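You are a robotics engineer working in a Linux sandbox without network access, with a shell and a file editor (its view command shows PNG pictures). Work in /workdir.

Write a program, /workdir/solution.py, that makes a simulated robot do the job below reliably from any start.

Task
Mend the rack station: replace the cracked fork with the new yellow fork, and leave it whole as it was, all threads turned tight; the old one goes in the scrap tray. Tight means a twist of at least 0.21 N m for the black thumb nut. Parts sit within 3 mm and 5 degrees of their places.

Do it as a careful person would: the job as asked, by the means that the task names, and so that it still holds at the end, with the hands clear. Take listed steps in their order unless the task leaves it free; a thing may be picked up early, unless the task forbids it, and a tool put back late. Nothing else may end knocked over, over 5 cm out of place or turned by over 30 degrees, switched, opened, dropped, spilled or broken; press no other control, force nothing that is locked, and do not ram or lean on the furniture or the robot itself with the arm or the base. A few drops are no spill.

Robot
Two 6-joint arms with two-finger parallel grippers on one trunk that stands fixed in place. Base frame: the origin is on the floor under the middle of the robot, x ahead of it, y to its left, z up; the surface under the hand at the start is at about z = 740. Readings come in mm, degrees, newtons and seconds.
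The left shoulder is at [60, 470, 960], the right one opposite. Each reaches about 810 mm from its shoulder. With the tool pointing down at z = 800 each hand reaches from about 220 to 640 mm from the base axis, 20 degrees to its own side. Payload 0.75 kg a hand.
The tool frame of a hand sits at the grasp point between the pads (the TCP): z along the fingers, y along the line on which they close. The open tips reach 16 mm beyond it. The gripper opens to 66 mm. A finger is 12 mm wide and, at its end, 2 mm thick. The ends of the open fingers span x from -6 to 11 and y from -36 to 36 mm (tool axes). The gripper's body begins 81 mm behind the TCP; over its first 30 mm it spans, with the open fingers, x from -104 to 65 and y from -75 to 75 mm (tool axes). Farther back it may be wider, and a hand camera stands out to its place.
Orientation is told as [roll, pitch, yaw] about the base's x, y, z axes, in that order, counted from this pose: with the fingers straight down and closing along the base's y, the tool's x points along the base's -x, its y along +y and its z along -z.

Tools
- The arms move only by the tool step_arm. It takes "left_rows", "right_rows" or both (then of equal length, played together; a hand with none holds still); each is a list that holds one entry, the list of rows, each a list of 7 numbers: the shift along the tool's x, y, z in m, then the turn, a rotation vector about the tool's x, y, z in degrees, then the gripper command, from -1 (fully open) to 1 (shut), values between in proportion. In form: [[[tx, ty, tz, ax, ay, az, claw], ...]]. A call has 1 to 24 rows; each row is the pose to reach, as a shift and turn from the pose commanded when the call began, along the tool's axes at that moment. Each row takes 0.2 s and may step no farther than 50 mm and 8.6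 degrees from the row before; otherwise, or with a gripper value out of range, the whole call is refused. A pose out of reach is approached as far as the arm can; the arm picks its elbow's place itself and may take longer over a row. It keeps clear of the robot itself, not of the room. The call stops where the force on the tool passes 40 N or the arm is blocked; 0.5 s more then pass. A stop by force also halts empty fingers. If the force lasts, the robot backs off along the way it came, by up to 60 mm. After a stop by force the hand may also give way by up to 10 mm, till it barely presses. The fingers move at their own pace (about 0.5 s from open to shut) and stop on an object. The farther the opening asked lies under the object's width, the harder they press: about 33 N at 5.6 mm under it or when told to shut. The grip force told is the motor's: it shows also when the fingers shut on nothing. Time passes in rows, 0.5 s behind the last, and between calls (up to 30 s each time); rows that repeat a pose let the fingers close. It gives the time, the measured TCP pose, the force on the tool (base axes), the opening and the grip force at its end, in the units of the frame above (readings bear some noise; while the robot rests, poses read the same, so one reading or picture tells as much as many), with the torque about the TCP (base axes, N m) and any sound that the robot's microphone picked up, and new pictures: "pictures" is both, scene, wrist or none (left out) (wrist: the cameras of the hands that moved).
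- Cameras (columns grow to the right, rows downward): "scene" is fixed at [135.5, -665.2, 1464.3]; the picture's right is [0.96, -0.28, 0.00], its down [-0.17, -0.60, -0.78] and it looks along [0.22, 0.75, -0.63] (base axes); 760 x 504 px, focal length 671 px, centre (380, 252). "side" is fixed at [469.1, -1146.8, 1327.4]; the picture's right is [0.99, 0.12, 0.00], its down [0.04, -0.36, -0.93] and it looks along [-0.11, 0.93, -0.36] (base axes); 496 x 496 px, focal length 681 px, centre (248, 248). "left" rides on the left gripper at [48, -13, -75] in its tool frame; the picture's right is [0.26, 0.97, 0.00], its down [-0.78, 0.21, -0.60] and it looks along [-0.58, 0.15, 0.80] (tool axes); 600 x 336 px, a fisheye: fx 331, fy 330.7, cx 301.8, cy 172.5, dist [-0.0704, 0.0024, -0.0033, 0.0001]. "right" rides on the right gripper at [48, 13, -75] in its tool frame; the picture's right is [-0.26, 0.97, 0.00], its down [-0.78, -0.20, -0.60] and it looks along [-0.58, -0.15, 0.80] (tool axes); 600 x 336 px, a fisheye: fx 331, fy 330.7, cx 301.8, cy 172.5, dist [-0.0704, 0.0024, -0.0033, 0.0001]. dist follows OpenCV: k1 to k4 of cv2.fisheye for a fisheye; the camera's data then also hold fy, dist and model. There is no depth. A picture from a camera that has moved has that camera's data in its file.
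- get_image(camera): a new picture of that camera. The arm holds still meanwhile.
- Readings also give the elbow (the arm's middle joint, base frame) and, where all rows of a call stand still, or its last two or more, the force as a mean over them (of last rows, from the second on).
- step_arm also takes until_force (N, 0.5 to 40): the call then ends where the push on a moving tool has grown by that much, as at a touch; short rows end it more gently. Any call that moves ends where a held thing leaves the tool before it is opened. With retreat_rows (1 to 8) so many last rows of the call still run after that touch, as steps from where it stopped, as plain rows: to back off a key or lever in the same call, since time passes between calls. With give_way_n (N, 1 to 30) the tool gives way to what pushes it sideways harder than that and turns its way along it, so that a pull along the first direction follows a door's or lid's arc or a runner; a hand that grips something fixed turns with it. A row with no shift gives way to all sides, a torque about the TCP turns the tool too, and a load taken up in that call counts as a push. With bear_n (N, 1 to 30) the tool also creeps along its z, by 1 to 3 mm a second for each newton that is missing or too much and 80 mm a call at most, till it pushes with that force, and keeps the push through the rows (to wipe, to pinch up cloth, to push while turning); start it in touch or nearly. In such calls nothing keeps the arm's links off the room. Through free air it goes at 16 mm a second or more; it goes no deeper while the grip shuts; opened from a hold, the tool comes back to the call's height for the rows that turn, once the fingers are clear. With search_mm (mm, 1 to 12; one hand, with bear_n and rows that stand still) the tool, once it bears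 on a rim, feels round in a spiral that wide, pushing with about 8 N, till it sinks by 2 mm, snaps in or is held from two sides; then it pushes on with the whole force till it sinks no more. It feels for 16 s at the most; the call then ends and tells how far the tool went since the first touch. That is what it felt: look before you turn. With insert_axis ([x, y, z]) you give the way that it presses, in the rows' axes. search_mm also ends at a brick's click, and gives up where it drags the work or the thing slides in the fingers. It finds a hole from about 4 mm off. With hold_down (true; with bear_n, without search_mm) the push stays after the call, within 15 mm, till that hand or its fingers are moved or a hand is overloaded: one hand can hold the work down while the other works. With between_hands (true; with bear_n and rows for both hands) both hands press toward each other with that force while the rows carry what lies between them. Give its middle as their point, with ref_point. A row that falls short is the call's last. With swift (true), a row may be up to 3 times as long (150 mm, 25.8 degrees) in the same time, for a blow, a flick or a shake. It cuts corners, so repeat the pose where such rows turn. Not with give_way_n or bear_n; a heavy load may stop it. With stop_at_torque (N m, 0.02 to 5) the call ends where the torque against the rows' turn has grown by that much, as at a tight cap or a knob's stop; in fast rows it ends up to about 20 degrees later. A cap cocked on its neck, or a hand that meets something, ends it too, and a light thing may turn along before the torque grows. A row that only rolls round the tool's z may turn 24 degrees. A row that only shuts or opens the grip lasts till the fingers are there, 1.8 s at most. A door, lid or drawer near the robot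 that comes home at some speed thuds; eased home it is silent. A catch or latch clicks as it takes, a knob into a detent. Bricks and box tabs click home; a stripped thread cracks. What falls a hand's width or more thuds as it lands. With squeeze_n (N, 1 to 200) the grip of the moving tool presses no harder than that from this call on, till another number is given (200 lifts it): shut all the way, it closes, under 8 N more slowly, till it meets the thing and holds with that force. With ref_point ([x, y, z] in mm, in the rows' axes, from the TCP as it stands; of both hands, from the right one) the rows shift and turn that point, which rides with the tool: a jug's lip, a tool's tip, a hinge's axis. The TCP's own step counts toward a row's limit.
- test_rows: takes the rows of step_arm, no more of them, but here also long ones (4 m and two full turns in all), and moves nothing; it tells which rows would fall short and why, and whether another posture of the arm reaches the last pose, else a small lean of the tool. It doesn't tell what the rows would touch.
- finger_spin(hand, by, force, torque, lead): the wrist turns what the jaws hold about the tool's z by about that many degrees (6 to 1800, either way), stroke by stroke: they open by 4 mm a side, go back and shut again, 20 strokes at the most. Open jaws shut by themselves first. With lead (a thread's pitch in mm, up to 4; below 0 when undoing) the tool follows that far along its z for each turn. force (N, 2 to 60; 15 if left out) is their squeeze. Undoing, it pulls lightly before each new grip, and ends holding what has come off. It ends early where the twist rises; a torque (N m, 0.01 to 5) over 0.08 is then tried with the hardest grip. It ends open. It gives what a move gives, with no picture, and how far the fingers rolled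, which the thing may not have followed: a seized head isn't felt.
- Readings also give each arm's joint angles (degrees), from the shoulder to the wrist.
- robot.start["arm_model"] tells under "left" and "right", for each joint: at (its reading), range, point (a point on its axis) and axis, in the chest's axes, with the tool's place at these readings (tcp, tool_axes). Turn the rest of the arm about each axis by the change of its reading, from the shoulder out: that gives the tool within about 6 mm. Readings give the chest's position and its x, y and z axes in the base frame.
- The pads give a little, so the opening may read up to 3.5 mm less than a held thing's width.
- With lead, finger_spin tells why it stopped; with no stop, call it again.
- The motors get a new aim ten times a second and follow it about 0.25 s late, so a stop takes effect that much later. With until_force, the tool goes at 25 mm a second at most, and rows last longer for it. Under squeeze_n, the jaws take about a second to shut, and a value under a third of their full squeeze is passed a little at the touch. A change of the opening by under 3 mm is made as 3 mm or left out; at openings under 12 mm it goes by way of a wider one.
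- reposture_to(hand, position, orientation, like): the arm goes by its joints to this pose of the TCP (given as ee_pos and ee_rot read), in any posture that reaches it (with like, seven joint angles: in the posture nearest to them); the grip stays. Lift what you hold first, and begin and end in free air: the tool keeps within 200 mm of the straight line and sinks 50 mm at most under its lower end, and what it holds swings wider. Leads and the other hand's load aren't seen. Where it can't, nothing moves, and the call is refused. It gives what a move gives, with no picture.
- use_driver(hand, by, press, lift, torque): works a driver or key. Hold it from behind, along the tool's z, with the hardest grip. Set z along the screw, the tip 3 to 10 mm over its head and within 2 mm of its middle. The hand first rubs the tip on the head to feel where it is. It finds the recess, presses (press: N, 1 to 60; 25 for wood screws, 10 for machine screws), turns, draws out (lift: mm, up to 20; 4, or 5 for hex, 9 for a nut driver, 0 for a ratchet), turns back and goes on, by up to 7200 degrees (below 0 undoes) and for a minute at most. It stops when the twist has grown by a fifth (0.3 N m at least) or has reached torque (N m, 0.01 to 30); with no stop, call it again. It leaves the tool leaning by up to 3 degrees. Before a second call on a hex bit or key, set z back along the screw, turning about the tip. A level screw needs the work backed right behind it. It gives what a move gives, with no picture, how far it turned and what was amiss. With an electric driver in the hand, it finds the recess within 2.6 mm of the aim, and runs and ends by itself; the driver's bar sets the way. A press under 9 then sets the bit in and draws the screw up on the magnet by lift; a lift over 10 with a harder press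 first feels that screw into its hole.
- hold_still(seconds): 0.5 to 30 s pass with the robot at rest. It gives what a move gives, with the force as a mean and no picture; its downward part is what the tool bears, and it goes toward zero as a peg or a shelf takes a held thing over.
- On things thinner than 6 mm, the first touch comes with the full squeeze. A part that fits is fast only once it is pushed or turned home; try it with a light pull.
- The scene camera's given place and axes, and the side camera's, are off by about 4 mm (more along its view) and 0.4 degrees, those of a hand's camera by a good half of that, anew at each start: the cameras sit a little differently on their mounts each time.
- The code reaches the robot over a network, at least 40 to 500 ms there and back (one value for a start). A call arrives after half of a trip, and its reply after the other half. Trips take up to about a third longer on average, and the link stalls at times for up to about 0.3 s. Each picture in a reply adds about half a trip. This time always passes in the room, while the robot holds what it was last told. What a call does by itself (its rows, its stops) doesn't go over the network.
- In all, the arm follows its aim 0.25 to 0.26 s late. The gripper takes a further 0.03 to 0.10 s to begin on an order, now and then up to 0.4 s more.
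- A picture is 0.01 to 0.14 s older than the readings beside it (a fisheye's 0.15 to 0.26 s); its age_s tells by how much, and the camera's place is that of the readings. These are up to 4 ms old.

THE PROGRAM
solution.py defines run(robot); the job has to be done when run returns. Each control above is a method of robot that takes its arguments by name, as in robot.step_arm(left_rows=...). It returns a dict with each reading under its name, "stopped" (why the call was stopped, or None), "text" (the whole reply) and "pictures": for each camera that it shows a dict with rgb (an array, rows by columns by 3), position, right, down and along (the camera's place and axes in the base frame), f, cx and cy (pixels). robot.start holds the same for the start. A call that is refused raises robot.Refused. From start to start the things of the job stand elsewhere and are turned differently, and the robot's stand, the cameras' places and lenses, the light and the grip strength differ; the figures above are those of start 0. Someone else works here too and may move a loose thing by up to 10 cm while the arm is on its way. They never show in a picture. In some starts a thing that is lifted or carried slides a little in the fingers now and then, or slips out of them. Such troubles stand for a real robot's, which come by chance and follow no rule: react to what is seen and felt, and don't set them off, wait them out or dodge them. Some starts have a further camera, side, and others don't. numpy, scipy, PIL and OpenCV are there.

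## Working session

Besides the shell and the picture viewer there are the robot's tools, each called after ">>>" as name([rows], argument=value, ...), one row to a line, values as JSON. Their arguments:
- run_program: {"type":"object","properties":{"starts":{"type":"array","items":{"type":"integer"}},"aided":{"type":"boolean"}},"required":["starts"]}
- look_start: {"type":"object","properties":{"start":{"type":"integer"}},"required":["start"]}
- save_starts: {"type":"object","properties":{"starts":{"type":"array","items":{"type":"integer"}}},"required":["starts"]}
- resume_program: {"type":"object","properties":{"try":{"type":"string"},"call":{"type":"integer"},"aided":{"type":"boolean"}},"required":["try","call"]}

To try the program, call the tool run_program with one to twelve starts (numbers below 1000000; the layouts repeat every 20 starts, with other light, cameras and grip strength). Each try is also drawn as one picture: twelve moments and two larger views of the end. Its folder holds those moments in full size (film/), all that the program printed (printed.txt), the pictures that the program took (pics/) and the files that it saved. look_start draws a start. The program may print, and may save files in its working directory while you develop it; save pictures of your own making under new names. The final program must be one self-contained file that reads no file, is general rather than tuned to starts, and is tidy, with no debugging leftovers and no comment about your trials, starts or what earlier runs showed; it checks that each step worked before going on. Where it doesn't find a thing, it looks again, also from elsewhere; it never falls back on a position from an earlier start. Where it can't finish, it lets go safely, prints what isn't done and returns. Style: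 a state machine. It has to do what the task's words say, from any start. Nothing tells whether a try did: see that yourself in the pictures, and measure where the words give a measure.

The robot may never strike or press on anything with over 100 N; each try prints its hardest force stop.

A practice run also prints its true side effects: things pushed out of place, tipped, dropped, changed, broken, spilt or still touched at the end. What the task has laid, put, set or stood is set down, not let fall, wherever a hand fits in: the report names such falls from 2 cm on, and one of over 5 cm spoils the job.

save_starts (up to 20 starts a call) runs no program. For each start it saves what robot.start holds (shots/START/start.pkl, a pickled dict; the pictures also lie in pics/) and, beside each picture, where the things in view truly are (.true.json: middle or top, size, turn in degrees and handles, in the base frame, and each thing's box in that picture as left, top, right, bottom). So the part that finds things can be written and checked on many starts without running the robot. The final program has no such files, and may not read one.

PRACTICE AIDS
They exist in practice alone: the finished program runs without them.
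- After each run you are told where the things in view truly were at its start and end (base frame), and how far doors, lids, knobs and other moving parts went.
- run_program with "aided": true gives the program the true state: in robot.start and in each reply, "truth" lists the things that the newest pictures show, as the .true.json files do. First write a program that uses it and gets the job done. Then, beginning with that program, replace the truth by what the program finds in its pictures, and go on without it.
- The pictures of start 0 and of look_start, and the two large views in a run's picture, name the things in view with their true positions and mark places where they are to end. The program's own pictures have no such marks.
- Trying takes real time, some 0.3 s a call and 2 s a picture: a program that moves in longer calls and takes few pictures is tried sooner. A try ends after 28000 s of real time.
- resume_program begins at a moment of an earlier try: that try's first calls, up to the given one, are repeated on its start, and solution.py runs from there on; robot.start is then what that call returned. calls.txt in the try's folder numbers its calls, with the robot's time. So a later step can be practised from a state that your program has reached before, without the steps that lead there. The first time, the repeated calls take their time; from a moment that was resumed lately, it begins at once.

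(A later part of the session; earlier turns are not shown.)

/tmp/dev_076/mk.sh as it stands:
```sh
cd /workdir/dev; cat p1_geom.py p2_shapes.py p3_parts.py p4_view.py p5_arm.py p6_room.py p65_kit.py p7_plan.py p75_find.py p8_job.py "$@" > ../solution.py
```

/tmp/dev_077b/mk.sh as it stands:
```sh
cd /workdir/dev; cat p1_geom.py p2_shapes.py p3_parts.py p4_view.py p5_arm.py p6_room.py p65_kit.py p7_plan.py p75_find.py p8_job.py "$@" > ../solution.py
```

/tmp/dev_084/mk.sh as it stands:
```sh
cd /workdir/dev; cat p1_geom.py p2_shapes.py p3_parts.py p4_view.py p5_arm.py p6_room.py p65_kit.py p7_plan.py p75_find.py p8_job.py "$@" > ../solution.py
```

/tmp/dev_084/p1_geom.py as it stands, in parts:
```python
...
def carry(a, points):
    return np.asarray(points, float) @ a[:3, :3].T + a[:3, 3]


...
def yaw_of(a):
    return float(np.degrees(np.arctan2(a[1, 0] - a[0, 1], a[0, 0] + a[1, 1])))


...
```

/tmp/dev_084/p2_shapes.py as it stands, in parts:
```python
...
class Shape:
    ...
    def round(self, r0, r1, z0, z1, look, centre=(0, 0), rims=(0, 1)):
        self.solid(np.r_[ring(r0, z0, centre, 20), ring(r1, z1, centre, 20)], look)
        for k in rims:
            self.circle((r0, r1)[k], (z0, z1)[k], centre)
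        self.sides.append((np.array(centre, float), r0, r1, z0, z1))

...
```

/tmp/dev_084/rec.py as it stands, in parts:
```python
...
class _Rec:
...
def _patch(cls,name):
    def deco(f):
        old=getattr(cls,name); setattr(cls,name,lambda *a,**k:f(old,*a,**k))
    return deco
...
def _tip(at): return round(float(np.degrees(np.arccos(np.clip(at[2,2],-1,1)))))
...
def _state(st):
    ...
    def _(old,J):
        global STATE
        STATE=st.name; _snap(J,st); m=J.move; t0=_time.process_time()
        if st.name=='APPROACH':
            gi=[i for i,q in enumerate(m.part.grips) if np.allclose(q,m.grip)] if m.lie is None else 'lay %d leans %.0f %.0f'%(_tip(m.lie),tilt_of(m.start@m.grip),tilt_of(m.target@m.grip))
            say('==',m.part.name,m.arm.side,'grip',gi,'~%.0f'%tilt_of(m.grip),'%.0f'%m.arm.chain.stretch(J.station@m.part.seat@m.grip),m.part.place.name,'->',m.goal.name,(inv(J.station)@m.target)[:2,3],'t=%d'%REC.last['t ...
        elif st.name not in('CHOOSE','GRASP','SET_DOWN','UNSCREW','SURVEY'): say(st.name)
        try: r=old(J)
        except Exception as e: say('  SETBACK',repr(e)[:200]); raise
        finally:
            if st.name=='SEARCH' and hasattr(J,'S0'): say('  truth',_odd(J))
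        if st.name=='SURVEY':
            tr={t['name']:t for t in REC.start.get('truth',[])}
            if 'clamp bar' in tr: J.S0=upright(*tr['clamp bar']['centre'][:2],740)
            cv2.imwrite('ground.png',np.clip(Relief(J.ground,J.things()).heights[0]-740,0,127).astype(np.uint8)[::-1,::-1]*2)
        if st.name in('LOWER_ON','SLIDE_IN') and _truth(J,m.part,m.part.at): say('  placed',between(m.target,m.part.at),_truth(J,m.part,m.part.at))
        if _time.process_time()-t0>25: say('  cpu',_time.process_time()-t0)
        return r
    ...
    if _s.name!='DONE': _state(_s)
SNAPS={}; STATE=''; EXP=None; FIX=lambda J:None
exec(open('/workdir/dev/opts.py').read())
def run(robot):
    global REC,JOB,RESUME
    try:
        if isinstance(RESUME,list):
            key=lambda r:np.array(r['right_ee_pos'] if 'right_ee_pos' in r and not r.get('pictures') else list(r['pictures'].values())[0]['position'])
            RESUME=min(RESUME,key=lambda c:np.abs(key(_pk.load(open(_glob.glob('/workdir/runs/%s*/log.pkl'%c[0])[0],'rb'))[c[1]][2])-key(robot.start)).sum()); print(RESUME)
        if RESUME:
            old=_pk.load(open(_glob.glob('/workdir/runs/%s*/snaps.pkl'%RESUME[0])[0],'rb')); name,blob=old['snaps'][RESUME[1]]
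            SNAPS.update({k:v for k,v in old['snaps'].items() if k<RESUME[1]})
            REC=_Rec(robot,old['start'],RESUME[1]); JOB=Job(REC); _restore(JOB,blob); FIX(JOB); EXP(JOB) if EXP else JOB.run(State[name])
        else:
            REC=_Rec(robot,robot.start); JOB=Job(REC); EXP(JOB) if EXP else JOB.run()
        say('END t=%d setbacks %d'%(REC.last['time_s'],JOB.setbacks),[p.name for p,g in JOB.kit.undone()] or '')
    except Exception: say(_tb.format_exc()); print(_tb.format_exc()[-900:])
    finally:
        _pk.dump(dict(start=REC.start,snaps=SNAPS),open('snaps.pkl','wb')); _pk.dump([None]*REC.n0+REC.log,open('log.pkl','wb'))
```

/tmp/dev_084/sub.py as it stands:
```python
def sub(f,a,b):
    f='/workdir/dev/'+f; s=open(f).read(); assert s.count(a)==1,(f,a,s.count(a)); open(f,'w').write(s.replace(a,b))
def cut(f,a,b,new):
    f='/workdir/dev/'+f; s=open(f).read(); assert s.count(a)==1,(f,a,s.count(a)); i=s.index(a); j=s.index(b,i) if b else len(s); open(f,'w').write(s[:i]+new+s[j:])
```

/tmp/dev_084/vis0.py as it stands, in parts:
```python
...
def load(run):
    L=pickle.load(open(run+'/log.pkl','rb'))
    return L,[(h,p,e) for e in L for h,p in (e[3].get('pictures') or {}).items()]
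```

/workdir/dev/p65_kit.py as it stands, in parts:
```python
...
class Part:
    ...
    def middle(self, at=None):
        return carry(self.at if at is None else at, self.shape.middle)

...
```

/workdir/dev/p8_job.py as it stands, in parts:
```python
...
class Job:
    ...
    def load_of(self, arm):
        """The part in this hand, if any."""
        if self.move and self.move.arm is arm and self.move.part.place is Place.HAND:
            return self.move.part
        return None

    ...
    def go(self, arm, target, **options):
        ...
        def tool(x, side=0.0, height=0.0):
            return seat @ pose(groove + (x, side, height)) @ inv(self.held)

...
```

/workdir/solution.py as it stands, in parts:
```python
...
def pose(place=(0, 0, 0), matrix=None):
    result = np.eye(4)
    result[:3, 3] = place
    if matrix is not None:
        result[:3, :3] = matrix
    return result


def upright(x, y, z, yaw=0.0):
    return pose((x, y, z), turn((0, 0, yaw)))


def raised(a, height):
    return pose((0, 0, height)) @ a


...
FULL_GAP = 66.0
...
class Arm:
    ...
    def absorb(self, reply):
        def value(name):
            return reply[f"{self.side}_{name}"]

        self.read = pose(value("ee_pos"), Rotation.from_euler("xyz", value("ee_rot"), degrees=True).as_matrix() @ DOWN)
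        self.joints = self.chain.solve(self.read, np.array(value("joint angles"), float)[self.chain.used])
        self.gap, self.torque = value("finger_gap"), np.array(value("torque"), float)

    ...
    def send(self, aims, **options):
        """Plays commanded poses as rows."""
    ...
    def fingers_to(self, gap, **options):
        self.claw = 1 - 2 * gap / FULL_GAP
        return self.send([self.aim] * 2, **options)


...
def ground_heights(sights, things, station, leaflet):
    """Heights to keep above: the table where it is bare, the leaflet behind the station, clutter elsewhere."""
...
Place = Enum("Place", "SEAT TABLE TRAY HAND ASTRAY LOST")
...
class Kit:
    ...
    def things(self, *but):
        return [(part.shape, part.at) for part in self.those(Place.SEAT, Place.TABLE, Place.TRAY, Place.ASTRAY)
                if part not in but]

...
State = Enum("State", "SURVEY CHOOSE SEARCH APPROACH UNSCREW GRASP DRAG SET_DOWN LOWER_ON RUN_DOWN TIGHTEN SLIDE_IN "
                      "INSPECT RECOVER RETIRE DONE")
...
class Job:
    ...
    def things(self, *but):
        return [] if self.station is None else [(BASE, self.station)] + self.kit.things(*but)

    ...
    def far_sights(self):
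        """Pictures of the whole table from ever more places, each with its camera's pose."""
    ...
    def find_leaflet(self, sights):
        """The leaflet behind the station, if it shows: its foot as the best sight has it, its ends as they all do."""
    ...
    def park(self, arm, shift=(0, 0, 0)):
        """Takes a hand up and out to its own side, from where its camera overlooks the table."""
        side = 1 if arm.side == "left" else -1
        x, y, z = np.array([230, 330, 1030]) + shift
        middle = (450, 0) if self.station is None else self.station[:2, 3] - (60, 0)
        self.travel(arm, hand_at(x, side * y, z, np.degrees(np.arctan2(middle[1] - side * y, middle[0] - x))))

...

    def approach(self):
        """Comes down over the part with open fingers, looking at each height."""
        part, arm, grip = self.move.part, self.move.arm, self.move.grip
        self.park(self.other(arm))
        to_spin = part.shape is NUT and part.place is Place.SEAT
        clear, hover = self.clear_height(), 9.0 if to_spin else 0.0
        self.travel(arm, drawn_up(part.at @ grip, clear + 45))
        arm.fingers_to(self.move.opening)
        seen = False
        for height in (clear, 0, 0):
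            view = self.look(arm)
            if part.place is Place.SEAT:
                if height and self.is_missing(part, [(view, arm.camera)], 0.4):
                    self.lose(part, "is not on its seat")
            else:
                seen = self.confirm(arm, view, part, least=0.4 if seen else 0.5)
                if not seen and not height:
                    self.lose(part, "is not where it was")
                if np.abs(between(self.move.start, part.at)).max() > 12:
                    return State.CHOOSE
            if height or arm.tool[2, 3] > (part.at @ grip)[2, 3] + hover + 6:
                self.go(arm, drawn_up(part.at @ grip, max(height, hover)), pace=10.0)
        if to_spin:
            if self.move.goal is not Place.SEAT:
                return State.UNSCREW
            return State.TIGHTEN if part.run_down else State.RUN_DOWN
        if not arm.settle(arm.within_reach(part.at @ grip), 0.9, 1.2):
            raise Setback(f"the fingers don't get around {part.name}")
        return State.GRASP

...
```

```bash
cd /workdir && python - <<'E'
exec(open('dev/sub.py').read())
sub('rec.py',"REC=_Rec(robot,robot.start); JOB","REC=_Rec(robot,START or robot.start); JOB")
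sub('rec.py',"SNAPS={}; STATE=''; EXP=None;","SNAPS={}; STATE=''; EXP=START=None;")
E
cat > dev/opts.py <<'E'
RESUME=None; VERB=False; LOUD=['SET_DOWN']
START=_pk.load(open('/workdir/shots/142/start.pkl','rb'))
def EXP(J):
    kit=J.kit
    for arm in J.arms:
        arm.absorb(REC.hold_still(seconds=0.5)); arm.aim=arm.read.copy()
        for _ in range(4):
            if arm.send([raised(arm.aim,8*(k+1)) for k in range(4)],until_force=0.5)['stopped']: break
        arm.fingers_to(FULL_GAP); arm.last_seen=arm.read.copy()
    for arm in J.arms: J.park(arm)
    J.S0=J.station=upright(455,40,740)
    def put(p,x,y,yaw): p.place,p.at=Place.TABLE,upright(x,y,740,yaw+90)@pose(-p.shape.middle*(1,1,0)); p.tight=p.run_down=p.bears=False
    put(kit.new_fork,291,-58,-166); put(kit.bar,455,205,-45); put(kit.holder,288,294,-90); put(kit.nuts[0],410,159,-90); put(kit.nuts[1],304,-167,-90); put(kit.tray,440,-162,-91); put(kit.old_fork,430,-74,-91)
    first=list(islice(J.far_sights(),3)); J.ground=ground_heights(first,J.things(),J.station,J.find_leaflet(first))
    kit.old_fork.place=Place.LOST; kit.old_fork.fallen=True; kit.old_fork.failures=1
    @_patch(Job,'approach')
    def _(old,J):
        if J.move.part is not kit.old_fork: return State.RETIRE
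        return old(J)
    J.run(State.CHOOSE)
E
sh dev/mk.sh rec.py
```

```text
(no output)
```

>>> resume_program(try="096_start142", call=286, aided=true)

```text
start 142: the program ran to its end; ended at 878 s after 73 calls; force stops 0; side effects: none; picture: runs/098_start142/film.png
truly, at the start (base frame, mm): yellow fork middle [291.0, -58.0, 747.0], turned -166.0 degrees; clamp bar middle [455.0, 40.0, 830.0], turned -90.0 degrees; empty tool holder middle [395.0, 40.0, 831.0], turned -90.0 degrees; black thumb nut middle [455.0, 88.0, 845.0], turned -90.0 degrees; black thumb nut middle [455.0, -8.0, 845.0], turned -90.0 degrees; cracked fork middle [425.0, 40.0, 817.0], turned -90.0 degrees; fork scrap top [440.0, -160.0, 744.0], turned -90.0 degrees; scrap tray middle [440.0, -160.0, 752.0], turned -90.0 degrees; long sanding strip middle [460.0, -330.0, 763.0], turned 0.0 degrees; flange disc middle [355.0, -330.0, 744.0], turned -90.0 degrees; long sanding strip middle [460.0, -368.0, 763.0], turned 0.0 degrees; long sanding strip middle [460.0, -406.0, 763.0], turned 0.0 degrees; flange disc middle [355.0, -420.0, 744.0], turned -90.0 degrees; long strip rack middle [460.0, -425.0, 747.0], turned -90.0 degrees; long sanding strip middle [460.0, -444.0, 763.0], turned 0.0 degrees; rack station leaflet middle [638.0, 57.0, 873.0], turned -90.0 degrees
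truly, at the end (base frame, mm): yellow fork middle [291.0, -58.0, 747.0], turned -166.0 degrees; clamp bar middle [455.0, 205.0, 746.0], turned -45.0 degrees; empty tool holder middle [288.0, 294.0, 802.0], turned -90.0 degrees; black thumb nut middle [410.0, 159.0, 749.0], turned -59.0 degrees; black thumb nut middle [304.0, -167.0, 749.0], turned 87.0 degrees; cracked fork middle [437.0, -163.0, 751.0], turned -90.0 degrees; fork scrap top [440.0, -164.0, 744.0], turned -91.0 degrees; flange disc middle [355.0, -330.0, 744.0], turned -90.0 degrees; flange disc middle [355.0, -420.0, 744.0], turned -90.0 degrees; slotted hub middle [345.0, -510.0, 758.0], turned -90.0 degrees; long sanding strip middle [460.0, -330.0, 763.0], turned 0.0 degrees; long sanding strip middle [460.0, -368.0, 763.0], turned 0.0 degrees; long sanding strip middle [460.0, -406.0, 763.0], turned 0.0 degrees; long sanding strip middle [460.0, -444.0, 763.0], turned 0.0 degrees; long strip rack middle [460.0, -425.0, 747.0], turned -90.0 degrees; long sanding strip middle [460.0, -482.0, 763.0], turned 0.0 degrees
not done: the yellow fork is not on its seat
not done: the clamp bar is not on its seat
not done: the left nut is not on its seat
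not done: the right nut is not on its seat
not done: the tool holder is not on its seat
not done: the right nut is not tight
not done: the left nut is not tight
```

```bash
cd /workdir; cat $(ls -d runs/*_start142 | tail -1)/out.txt
```

```text
2   ! stopped in row 1 (left hand): the force on the tool changed by as much as was asked; the c 
5   ! stopped in row 2 (right hand): the force on the tool changed by as much as was asked; the  
11   see l 0.76 565 [ 3.2 -3.8  9.   3.  -2.8 -1.8]
14   see r 0.79 532 [-0.   5.7  9.1  1.9  0.9 -1.4]
14   pick fingers 0.75 (array([548.9,  50.3]), -1)
14   pick fingers 0.89 (array([545.5,  57.4]), 0)
14   pick fingers 0.68 (array([545.8, -53.7]), 1)
14 SEARCH
18   see r 0.79 579 [-4.3  0.3 -2.8 -0.3  0.  -0.2]
21   see r 0.85 378 [ 3.3  0.2 -3.8  0.6 -0.5  0.1]
21   hint 1 (array([ -26, -115,   10]), 1) 50s
25   see r 0.64 131 [-1.   0.6 -3.1  0.1  0.6  0.6]
32   see r 0.71 551 [-2.7 -1.9 -2.5 -0.   0.1  0.6]
32   ident 3 0.84 [ -25 -113    6] tip 1 true-belief [0 0 0] yaw -0 tilt 0/1 86s
32   FOUND the cracked fork TABLE
32   truth []
32   cpu 142.52
32 == the cracked fork right grip lay 0 leans 15 15 ~15 601 TABLE -> TRAY [  11.  -202.3] t=708
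50   tray 0.96 32 [ 0.4 -3.1  0.6] 
53   fly [ 0.  -0.9  5.1  0.1  0.  -0.3] lag 0.8
54   go [ 0.9  1.   1.1  0.3 -0.2  0.3] lag -3.5
57 SEARCH
64   hint 1 (array([ -18, -204,   13]), 1) 48s
71   ident 3 0.85 [ -18 -203   11] tip 1 true-belief [ 0  1 -1] yaw 0 tilt 0/1 81s
71   FOUND the cracked fork TRAY
71   truth []
71   cpu 134.76
71 RETIRE
73 END t=877 setbacks 1 ['the yellow fork', 'the clamp bar', 'the left nut', 'the right nut', 'the tool holder']
```

```bash
cd /workdir && python - <<'E'
s=open('dev/opts.py').read()
s=s.replace("    J.run(State.CHOOSE)\n","""    offs=[(5,22,15),(-12,-16,15),(0,0,20)]
    @_patch(Job,'travel')
    def _(old,J,arm,target):
        old(J,arm,target)
        if J.load_of(arm) and STATE=='SET_DOWN' and offs:
            o=offs.pop(0); say('  DROP',o); J.go(arm,pose(o)@arm.tool,pace=8.0); arm.fingers_to(min(arm.gap+14,66)); arm.fingers_to(0)
    J.run(State.CHOOSE)
""").replace("kit.old_fork.place=Place.LOST; kit.old_fork.fallen=True;","")
s=s.replace("    kit.old_fork.failures","kit.old_fork.failures").replace("\n kit.old_fork.failures=1","\n    kit.old_fork.failures=1")
open('dev/opts.py','w').write(s)
E
python -c "compile(open('/workdir/dev/opts.py').read(),'o','exec')" && sed -n 13,16p dev/opts.py
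```

```text
    put(kit.new_fork,291,-58,-166); put(kit.bar,455,205,-45); put(kit.holder,288,294,-90); put(kit.nuts[0],410,159,-90); put(kit.nuts[1],304,-167,-90); put(kit.tray,440,-162,-91); put(kit.old_fork,430,-74,-91)
    first=list(islice(J.far_sights(),3)); J.ground=ground_heights(first,J.things(),J.station,J.find_leaflet(first))
    kit.old_fork.failures=1
    @_patch(Job,'approach')
```

>>> resume_program(try="096_start142", call=286, aided=true)

```text
start 142: the program ran to its end; ended at 1172 s after 164 calls; force stops 0; side effects: none; picture: runs/099_start142/film.png
truly, at the start (base frame, mm): yellow fork middle [291.0, -58.0, 747.0], turned -166.0 degrees; clamp bar middle [455.0, 40.0, 830.0], turned -90.0 degrees; empty tool holder middle [395.0, 40.0, 831.0], turned -90.0 degrees; black thumb nut middle [455.0, 88.0, 845.0], turned -90.0 degrees; black thumb nut middle [455.0, -8.0, 845.0], turned -90.0 degrees; cracked fork middle [425.0, 40.0, 817.0], turned -90.0 degrees; fork scrap top [440.0, -160.0, 744.0], turned -90.0 degrees; scrap tray middle [440.0, -160.0, 752.0], turned -90.0 degrees; long sanding strip middle [460.0, -330.0, 763.0], turned 0.0 degrees; flange disc middle [355.0, -330.0, 744.0], turned -90.0 degrees; long sanding strip middle [460.0, -368.0, 763.0], turned 0.0 degrees; long sanding strip middle [460.0, -406.0, 763.0], turned 0.0 degrees; flange disc middle [355.0, -420.0, 744.0], turned -90.0 degrees; long strip rack middle [460.0, -425.0, 747.0], turned -90.0 degrees; long sanding strip middle [460.0, -444.0, 763.0], turned 0.0 degrees; rack station leaflet middle [638.0, 57.0, 873.0], turned -90.0 degrees
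truly, at the end (base frame, mm): yellow fork middle [291.0, -58.0, 747.0], turned -166.0 degrees; clamp bar middle [455.0, 205.0, 746.0], turned -45.0 degrees; empty tool holder middle [288.0, 294.0, 802.0], turned -90.0 degrees; black thumb nut middle [410.0, 159.0, 749.0], turned -59.0 degrees; black thumb nut middle [304.0, -167.0, 749.0], turned 87.0 degrees; cracked fork middle [439.0, -164.0, 751.0], turned -93.0 degrees; fork scrap top [441.0, -165.0, 744.0], turned -90.0 degrees; flange disc middle [355.0, -330.0, 744.0], turned -90.0 degrees; flange disc middle [355.0, -420.0, 744.0], turned -90.0 degrees; slotted hub middle [345.0, -510.0, 758.0], turned -90.0 degrees; long sanding strip middle [460.0, -330.0, 763.0], turned 0.0 degrees; long sanding strip middle [460.0, -368.0, 763.0], turned 0.0 degrees; long sanding strip middle [460.0, -406.0, 763.0], turned 0.0 degrees; long sanding strip middle [460.0, -444.0, 763.0], turned 0.0 degrees; long strip rack middle [460.0, -425.0, 747.0], turned -90.0 degrees; long sanding strip middle [460.0, -482.0, 763.0], turned 0.0 degrees
set_down: the cracked fork has left the hand
set_down: the cracked fork has left the hand
set_down: the cracked fork has left the hand
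not done: the yellow fork is not on its seat
not done: the clamp bar is not on its seat
not done: the left nut is not on its seat
not done: the right nut is not on its seat
not done: the tool holder is not on its seat
not done: the right nut is not tight
not done: the left nut is not tight
```

```bash
cd /workdir; grep -v "see \|pick" $(ls -d runs/*_start142 | tail -1)/out.txt
```

```text
2   ! stopped in row 1 (left hand): the force on the tool changed by as much as was asked; the c 
5   ! stopped in row 2 (right hand): the force on the tool changed by as much as was asked; the  
15 == the cracked fork right grip lay 0 leans 15 15 ~15 601 TABLE -> TRAY [  11.  -202.5] t=642
32   DROP (5, 22, 15)
36   held 0.01 79 [0. 0. 0. 0. 0. 0.] true-belief [  1  -1 -63] yaw -2 tilt 0/1
36   tray 1.00 22 [ 0.4 -4.7  1.3] 
37   SETBACK Setback('the cracked fork has left the hand')
37 RECOVER
39 SEARCH
45   hint 1 (array([ -14, -182,   12]), 0) 45s
52   ident 3 0.85 [ -13 -182   10] tip 0 true-belief [0 1 0] yaw 0 tilt 0/0 80s
52   FOUND the cracked fork TRAY
52   truth []
52   cpu 130.33
52 == the cracked fork right grip lay 0 leans 0 0 ~0 593 ASTRAY -> TRAY [  11.3 -208.4] t=756
67   DROP (-12, -16, 15)
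71   held 0.00 60 [0. 0. 0. 0. 0. 0.] true-belief [  0   0 -68] yaw 0 tilt 0/1
72   SETBACK Setback('the cracked fork has left the hand')
72 RECOVER
74 SEARCH
80   hint 1 (array([ -29, -224,   12]), 1) 45s
87   ident 3 0.83 [ -29 -224   11] tip 0 true-belief [0 0 0] yaw 0 tilt 0/0 79s
87   FOUND the cracked fork TRAY
87   truth []
87   cpu 129.41
87 == the cracked fork right grip lay 0 leans 0 0 ~0 628 ASTRAY -> TRAY [  -4.7 -215.6] t=876
104   DROP (0, 0, 20)
108   held 0.03 74 [0. 0. 0. 0. 0. 0.] true-belief [ -1   0 -72] yaw 0 tilt 0/1
109   SETBACK Setback('the cracked fork has left the hand')
109 RECOVER
111 SEARCH
117   hint 1 (array([ -35, -215,   12]), 1) 40s
124   ident 3 0.85 [ -35 -215   11] tip 0 true-belief [-1  1  0] yaw 0 tilt 0/0 77s
124   FOUND the cracked fork TRAY
124   truth []
124   cpu 122.25
124 == the cracked fork right grip lay 0 leans 0 0 ~0 621 ASTRAY -> TRAY [  12.5 -207.7] t=1007
145   fly [-0.5 -0.7  5.4  0.   0.  -0.3] lag 0.5
146   go [ 2.6  1.8  1.   0.1 -0.1  0.4] lag -3.4
149 SEARCH
155   hint 1 (array([ -16, -205,   13]), 0) 50s
162   ident 3 0.88 [ -15 -204   11] tip 0 true-belief [-1  1  0] yaw -0 tilt 0/0 83s
162   FOUND the cracked fork TRAY
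162   truth []
162   cpu 138.72
162 RETIRE
164 END t=1172 setbacks 4 ['the yellow fork', 'the clamp bar', 'the left nut', 'the right nut', 'the tool holder']
```

```bash
cd /workdir && python - <<'E'
s=open('dev/opts.py').read()
a=s.index("    offs=["); b=s.index("    J.run(State.CHOOSE)")
s=s[:a]+"""    offs=[(-152,72),(-140,82),(-126,88),(-102,94),(-86,96),(-66,98),(-40,102)]
    @_patch(Job,'travel')
    def _(old,J,arm,target):
        if not(J.load_of(arm) and STATE=='SET_DOWN' and offs and J.move.goal is Place.TRAY): return old(J,arm,target)
        y,z=offs.pop(0); at=target@J.held; p=kit.old_fork; J.setbacks=0; p.failures=0
        old(J,arm,pose(carry(J.station,(-28,y,z+7))-p.middle(at))@target)
        say('  DROP',y,z,'tip',_tip(arm.tool@J.held),'yaw',round(yaw_of(arm.tool@J.held))); arm.fingers_to(min(arm.gap+14,66)); arm.fingers_to(0); J.go(arm,raised(arm.tool,3))
"""+s[b:]
open('dev/opts.py','w').write(s.replace("LOUD=['SET_DOWN']","LOUD=['']"))
E
```

```text
(no output)
```

>>> resume_program(try="096_start142", call=286, aided=true)

```text
start 142: the program ran to its end; ended at 1666 s after 324 calls; force stops 0; side effects: none; picture: runs/100_start142/film.png
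truly, at the start (base frame, mm): yellow fork middle [291.0, -58.0, 747.0], turned -166.0 degrees; clamp bar middle [455.0, 40.0, 830.0], turned -90.0 degrees; empty tool holder middle [395.0, 40.0, 831.0], turned -90.0 degrees; black thumb nut middle [455.0, 88.0, 845.0], turned -90.0 degrees; black thumb nut middle [455.0, -8.0, 845.0], turned -90.0 degrees; cracked fork middle [425.0, 40.0, 817.0], turned -90.0 degrees; fork scrap top [440.0, -160.0, 744.0], turned -90.0 degrees; scrap tray middle [440.0, -160.0, 752.0], turned -90.0 degrees; long sanding strip middle [460.0, -330.0, 763.0], turned 0.0 degrees; flange disc middle [355.0, -330.0, 744.0], turned -90.0 degrees; long sanding strip middle [460.0, -368.0, 763.0], turned 0.0 degrees; long sanding strip middle [460.0, -406.0, 763.0], turned 0.0 degrees; flange disc middle [355.0, -420.0, 744.0], turned -90.0 degrees; long strip rack middle [460.0, -425.0, 747.0], turned -90.0 degrees; long sanding strip middle [460.0, -444.0, 763.0], turned 0.0 degrees; rack station leaflet middle [638.0, 57.0, 873.0], turned -90.0 degrees
truly, at the end (base frame, mm): yellow fork middle [291.0, -58.0, 747.0], turned -166.0 degrees; clamp bar middle [455.0, 205.0, 746.0], turned -45.0 degrees; empty tool holder middle [288.0, 294.0, 802.0], turned -90.0 degrees; black thumb nut middle [410.0, 159.0, 749.0], turned -59.0 degrees; black thumb nut middle [304.0, -167.0, 749.0], turned 87.0 degrees; cracked fork middle [437.0, -169.0, 751.0], turned 72.0 degrees; fork scrap top [441.0, -169.0, 744.0], turned -89.0 degrees; flange disc middle [355.0, -330.0, 744.0], turned -90.0 degrees; flange disc middle [355.0, -420.0, 744.0], turned -90.0 degrees; slotted hub middle [345.0, -510.0, 758.0], turned -90.0 degrees; long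 sanding strip middle [460.0, -330.0, 763.0], turned 0.0 degrees; long sanding strip middle [460.0, -368.0, 763.0], turned 0.0 degrees; long sanding strip middle [460.0, -406.0, 763.0], turned 0.0 degrees; long sanding strip middle [460.0, -444.0, 763.0], turned 0.0 degrees; long strip rack middle [460.0, -425.0, 747.0], turned -90.0 degrees; long sanding strip middle [460.0, -482.0, 763.0], turned 0.0 degrees
set_down: the cracked fork has left the hand
set_down: the cracked fork has left the hand
set_down: the cracked fork has left the hand
set_down: the cracked fork has left the hand
set_down: the cracked fork has left the hand
set_down: the cracked fork has left the hand
set_down: the cracked fork has left the hand
not done: the yellow fork is not on its seat
not done: the clamp bar is not on its seat
not done: the left nut is not on its seat
not done: the right nut is not on its seat
not done: the tool holder is not on its seat
not done: the right nut is not tight
not done: the left nut is not tight
```

```bash
cd /workdir; grep -v "see \|pick\|cpu\|RECOVER\|SEARCH\|left the hand" $(ls -d runs/*_start142 | tail -1)/out.txt | cut -c1-170
```

```text
2   ! stopped in row 1 (left hand): the force on the tool changed by as much as was asked; the c 
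5   ! stopped in row 2 (right hand): the force on the tool changed by as much as was asked; the  
15 == the cracked fork right grip lay 0 leans 15 15 ~15 601 TABLE -> TRAY [  11.  -202.5] t=642
34   DROP -152 72 tip 0 yaw -1
46   hint 1 (array([ -33, -196,   12]), 180) 30s
53   ident 3 0.69 [ -32 -198   11] tip 179 true-belief [ 0  2 -1] yaw 28 tilt 180/1 79s
53   FOUND the cracked fork TRAY
53   truth ['cracked fork [ -33 -196   11] yaw 80 tilt 180']
53 == the cracked fork right grip lay 180 leans 1 0 ~0 725 ASTRAY -> TRAY [  10.5 -207.2] t=758
70   DROP -140 82 tip 180 yaw -40
81   hint 1 (array([ -30, -108,   13]), 7) 80s
93   ident 3 0.75 [ -29 -107   10] tip 7 true-belief [1 0 1] yaw -0 tilt 7/7 130s
93   FOUND the cracked fork ASTRAY
93   truth ['cracked fork [ -29 -108   11] yaw -86 tilt 7']
93 == the cracked fork right grip lay 0 leans 16 15 ~15 604 ASTRAY -> TRAY [  10.9 -199.8] t=890
109   DROP -126 88 tip 0 yaw 5
120   hint 1 (array([ -56, -112,    9]), 5) 71s
127   ident 3 0.73 [ -56 -111    9] tip 6 true-belief [0 1 0] yaw -0 tilt 6/6 111s
127   FOUND the cracked fork ASTRAY
127   truth ['cracked fork [ -56 -111   10] yaw -90 tilt 6']
127 == the cracked fork right grip lay 0 leans 6 0 ~0 628 ASTRAY -> TRAY [  11.  -201.9] t=1014
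142   DROP -102 94 tip 0 yaw 0
153   hint 1 (array([ -26, -121,   19]), 28) 56s
159   ident 3 0.74 [ -26 -122   18] tip 28 true-belief [0 1 0] yaw -0 tilt 28/28 114s
159   FOUND the cracked fork ASTRAY
159   truth ['cracked fork [ -27 -121   19] yaw -90 tilt 28', 'scrap tray [ -14 -207   12] yaw -90 tilt 0']
159 == the cracked fork right grip lay 0 leans 28 0 ~0 590 ASTRAY -> TRAY [  11.  -201.6] t=1129
177   DROP -86 96 tip 0 yaw 0
190   hint 1 (array([ -30, -105,   13]), 173) 57s
198   ident 3 0.72 [ -30 -105   10] tip 173 true-belief [1 0 0] yaw -14 tilt 173/7 101s
198   FOUND the cracked fork ASTRAY
198   truth ['cracked fork [ -30 -105   10] yaw 79 tilt 173', 'scrap tray [ -14 -207   12] yaw -90 tilt 0']
198 == the cracked fork right grip lay 180 leans 16 15 ~15 661 ASTRAY -> TRAY [  10.4 -207.9] t=1270
214   DROP -66 98 tip 179 yaw -107
227   hint 1 (array([ -95, -114,   22]), 164) 58s
238   ident 3 0.76 [ -95 -115   21] tip 163 true-belief [ 0  1 -1] yaw -3 tilt 164/17 131s
238   FOUND the cracked fork ASTRAY
238   truth ['cracked fork [ -95 -115   21] yaw 132 tilt 164', 'scrap tray [ -14 -209   12] yaw -89 tilt 0']
238 == the cracked fork right grip lay 180 leans 2 15 ~15 696 ASTRAY -> TRAY [  10.3 -195.6] t=1412
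258   DROP -40 102 tip 179 yaw -108
273   hint 1 (array([-97, -32,  10]), 2) 49s
284   ident 3 0.84 [-97 -33   7] tip 1 true-belief [0 0 0] yaw -0 tilt 0/1 109s
284   FOUND the cracked fork TABLE
284   truth ['scrap tray [ -14 -209   12] yaw -89 tilt 0']
284 == the cracked fork right grip [0] ~20 599 TABLE -> TRAY [ -47.1 -191.3] t=1566
313   tray 0.98 28 [ 0.2 -8.7  2.3] 
320 RETIRE
324 END t=1666 setbacks 1 ['the yellow fork', 'the clamp bar', 'the left nut', 'the right nut', 'the tool holder']
```

```bash
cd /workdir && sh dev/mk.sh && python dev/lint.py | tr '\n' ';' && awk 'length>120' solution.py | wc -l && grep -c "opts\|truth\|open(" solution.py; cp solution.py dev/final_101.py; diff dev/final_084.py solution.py
```

```text
unused survey 2035;unused choose 2059;unused search 2074;unused approach 2114;unused grasp 2151;unused drag 2168;unused unscrew 2208;unused set_down 2223;unused lower_on 2258;unused tighten 2303;unused slide_in 2331;unused inspect 2380;unused recover 2388;unused retire 2408;attrs never read set();triple blanks [];0
0
1116a1117
> PRONG_X, PRONG_Y, PRONG_WIDTH = -66.0, 23.2, 9.0
1150a1152
>     fallen: bool = False
1176a1179,1180
>         if self.shape in (OLD_FORK, NEW_FORK) and abs(grip[1, 3]) > PRONG_Y / 2:
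>             return PRONG_WIDTH
1196a1201,1202
>     pinches += [pinch_at(PRONG_X, side * PRONG_Y, z, yaw, face + lean) for (z, face), lean, side, yaw
>                 in product(((5.3, 0), (6.5, 180)), (0, 15, -15, 30), (1, -1), (0, 180))]
1924a1931,1933
>     def planner(self, part):
>         return Planner(part, self.kit, self.arms, self.station, self.ground)
> 
1932c1941
<             load.at = arm.tool @ self.held
---
>             load.at, load.fallen = arm.tool @ self.held, True
2066c2075,2078
<         """Finds a lost part again, wherever and however it lies, unless the first looks show that more is amiss."""
---
>         """Finds a lost part again, wherever and however it lies, unless the first looks show that more is amiss.
> 
>         A fork that has fallen into the tray is taken up and laid down properly, if a hand fits in.
>         """
2096a2109,2111
>         if part.place is Place.TRAY and part.fallen and self.planner(part).righting(part.at):
>             part.place = Place.ASTRAY
>         part.fallen = False
2218c2233
<             move.target = Planner(part, self.kit, self.arms, self.station, self.ground).put_away(move, inv(self.held))
---
>             move.target = self.planner(part).put_away(move, inv(self.held))
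```

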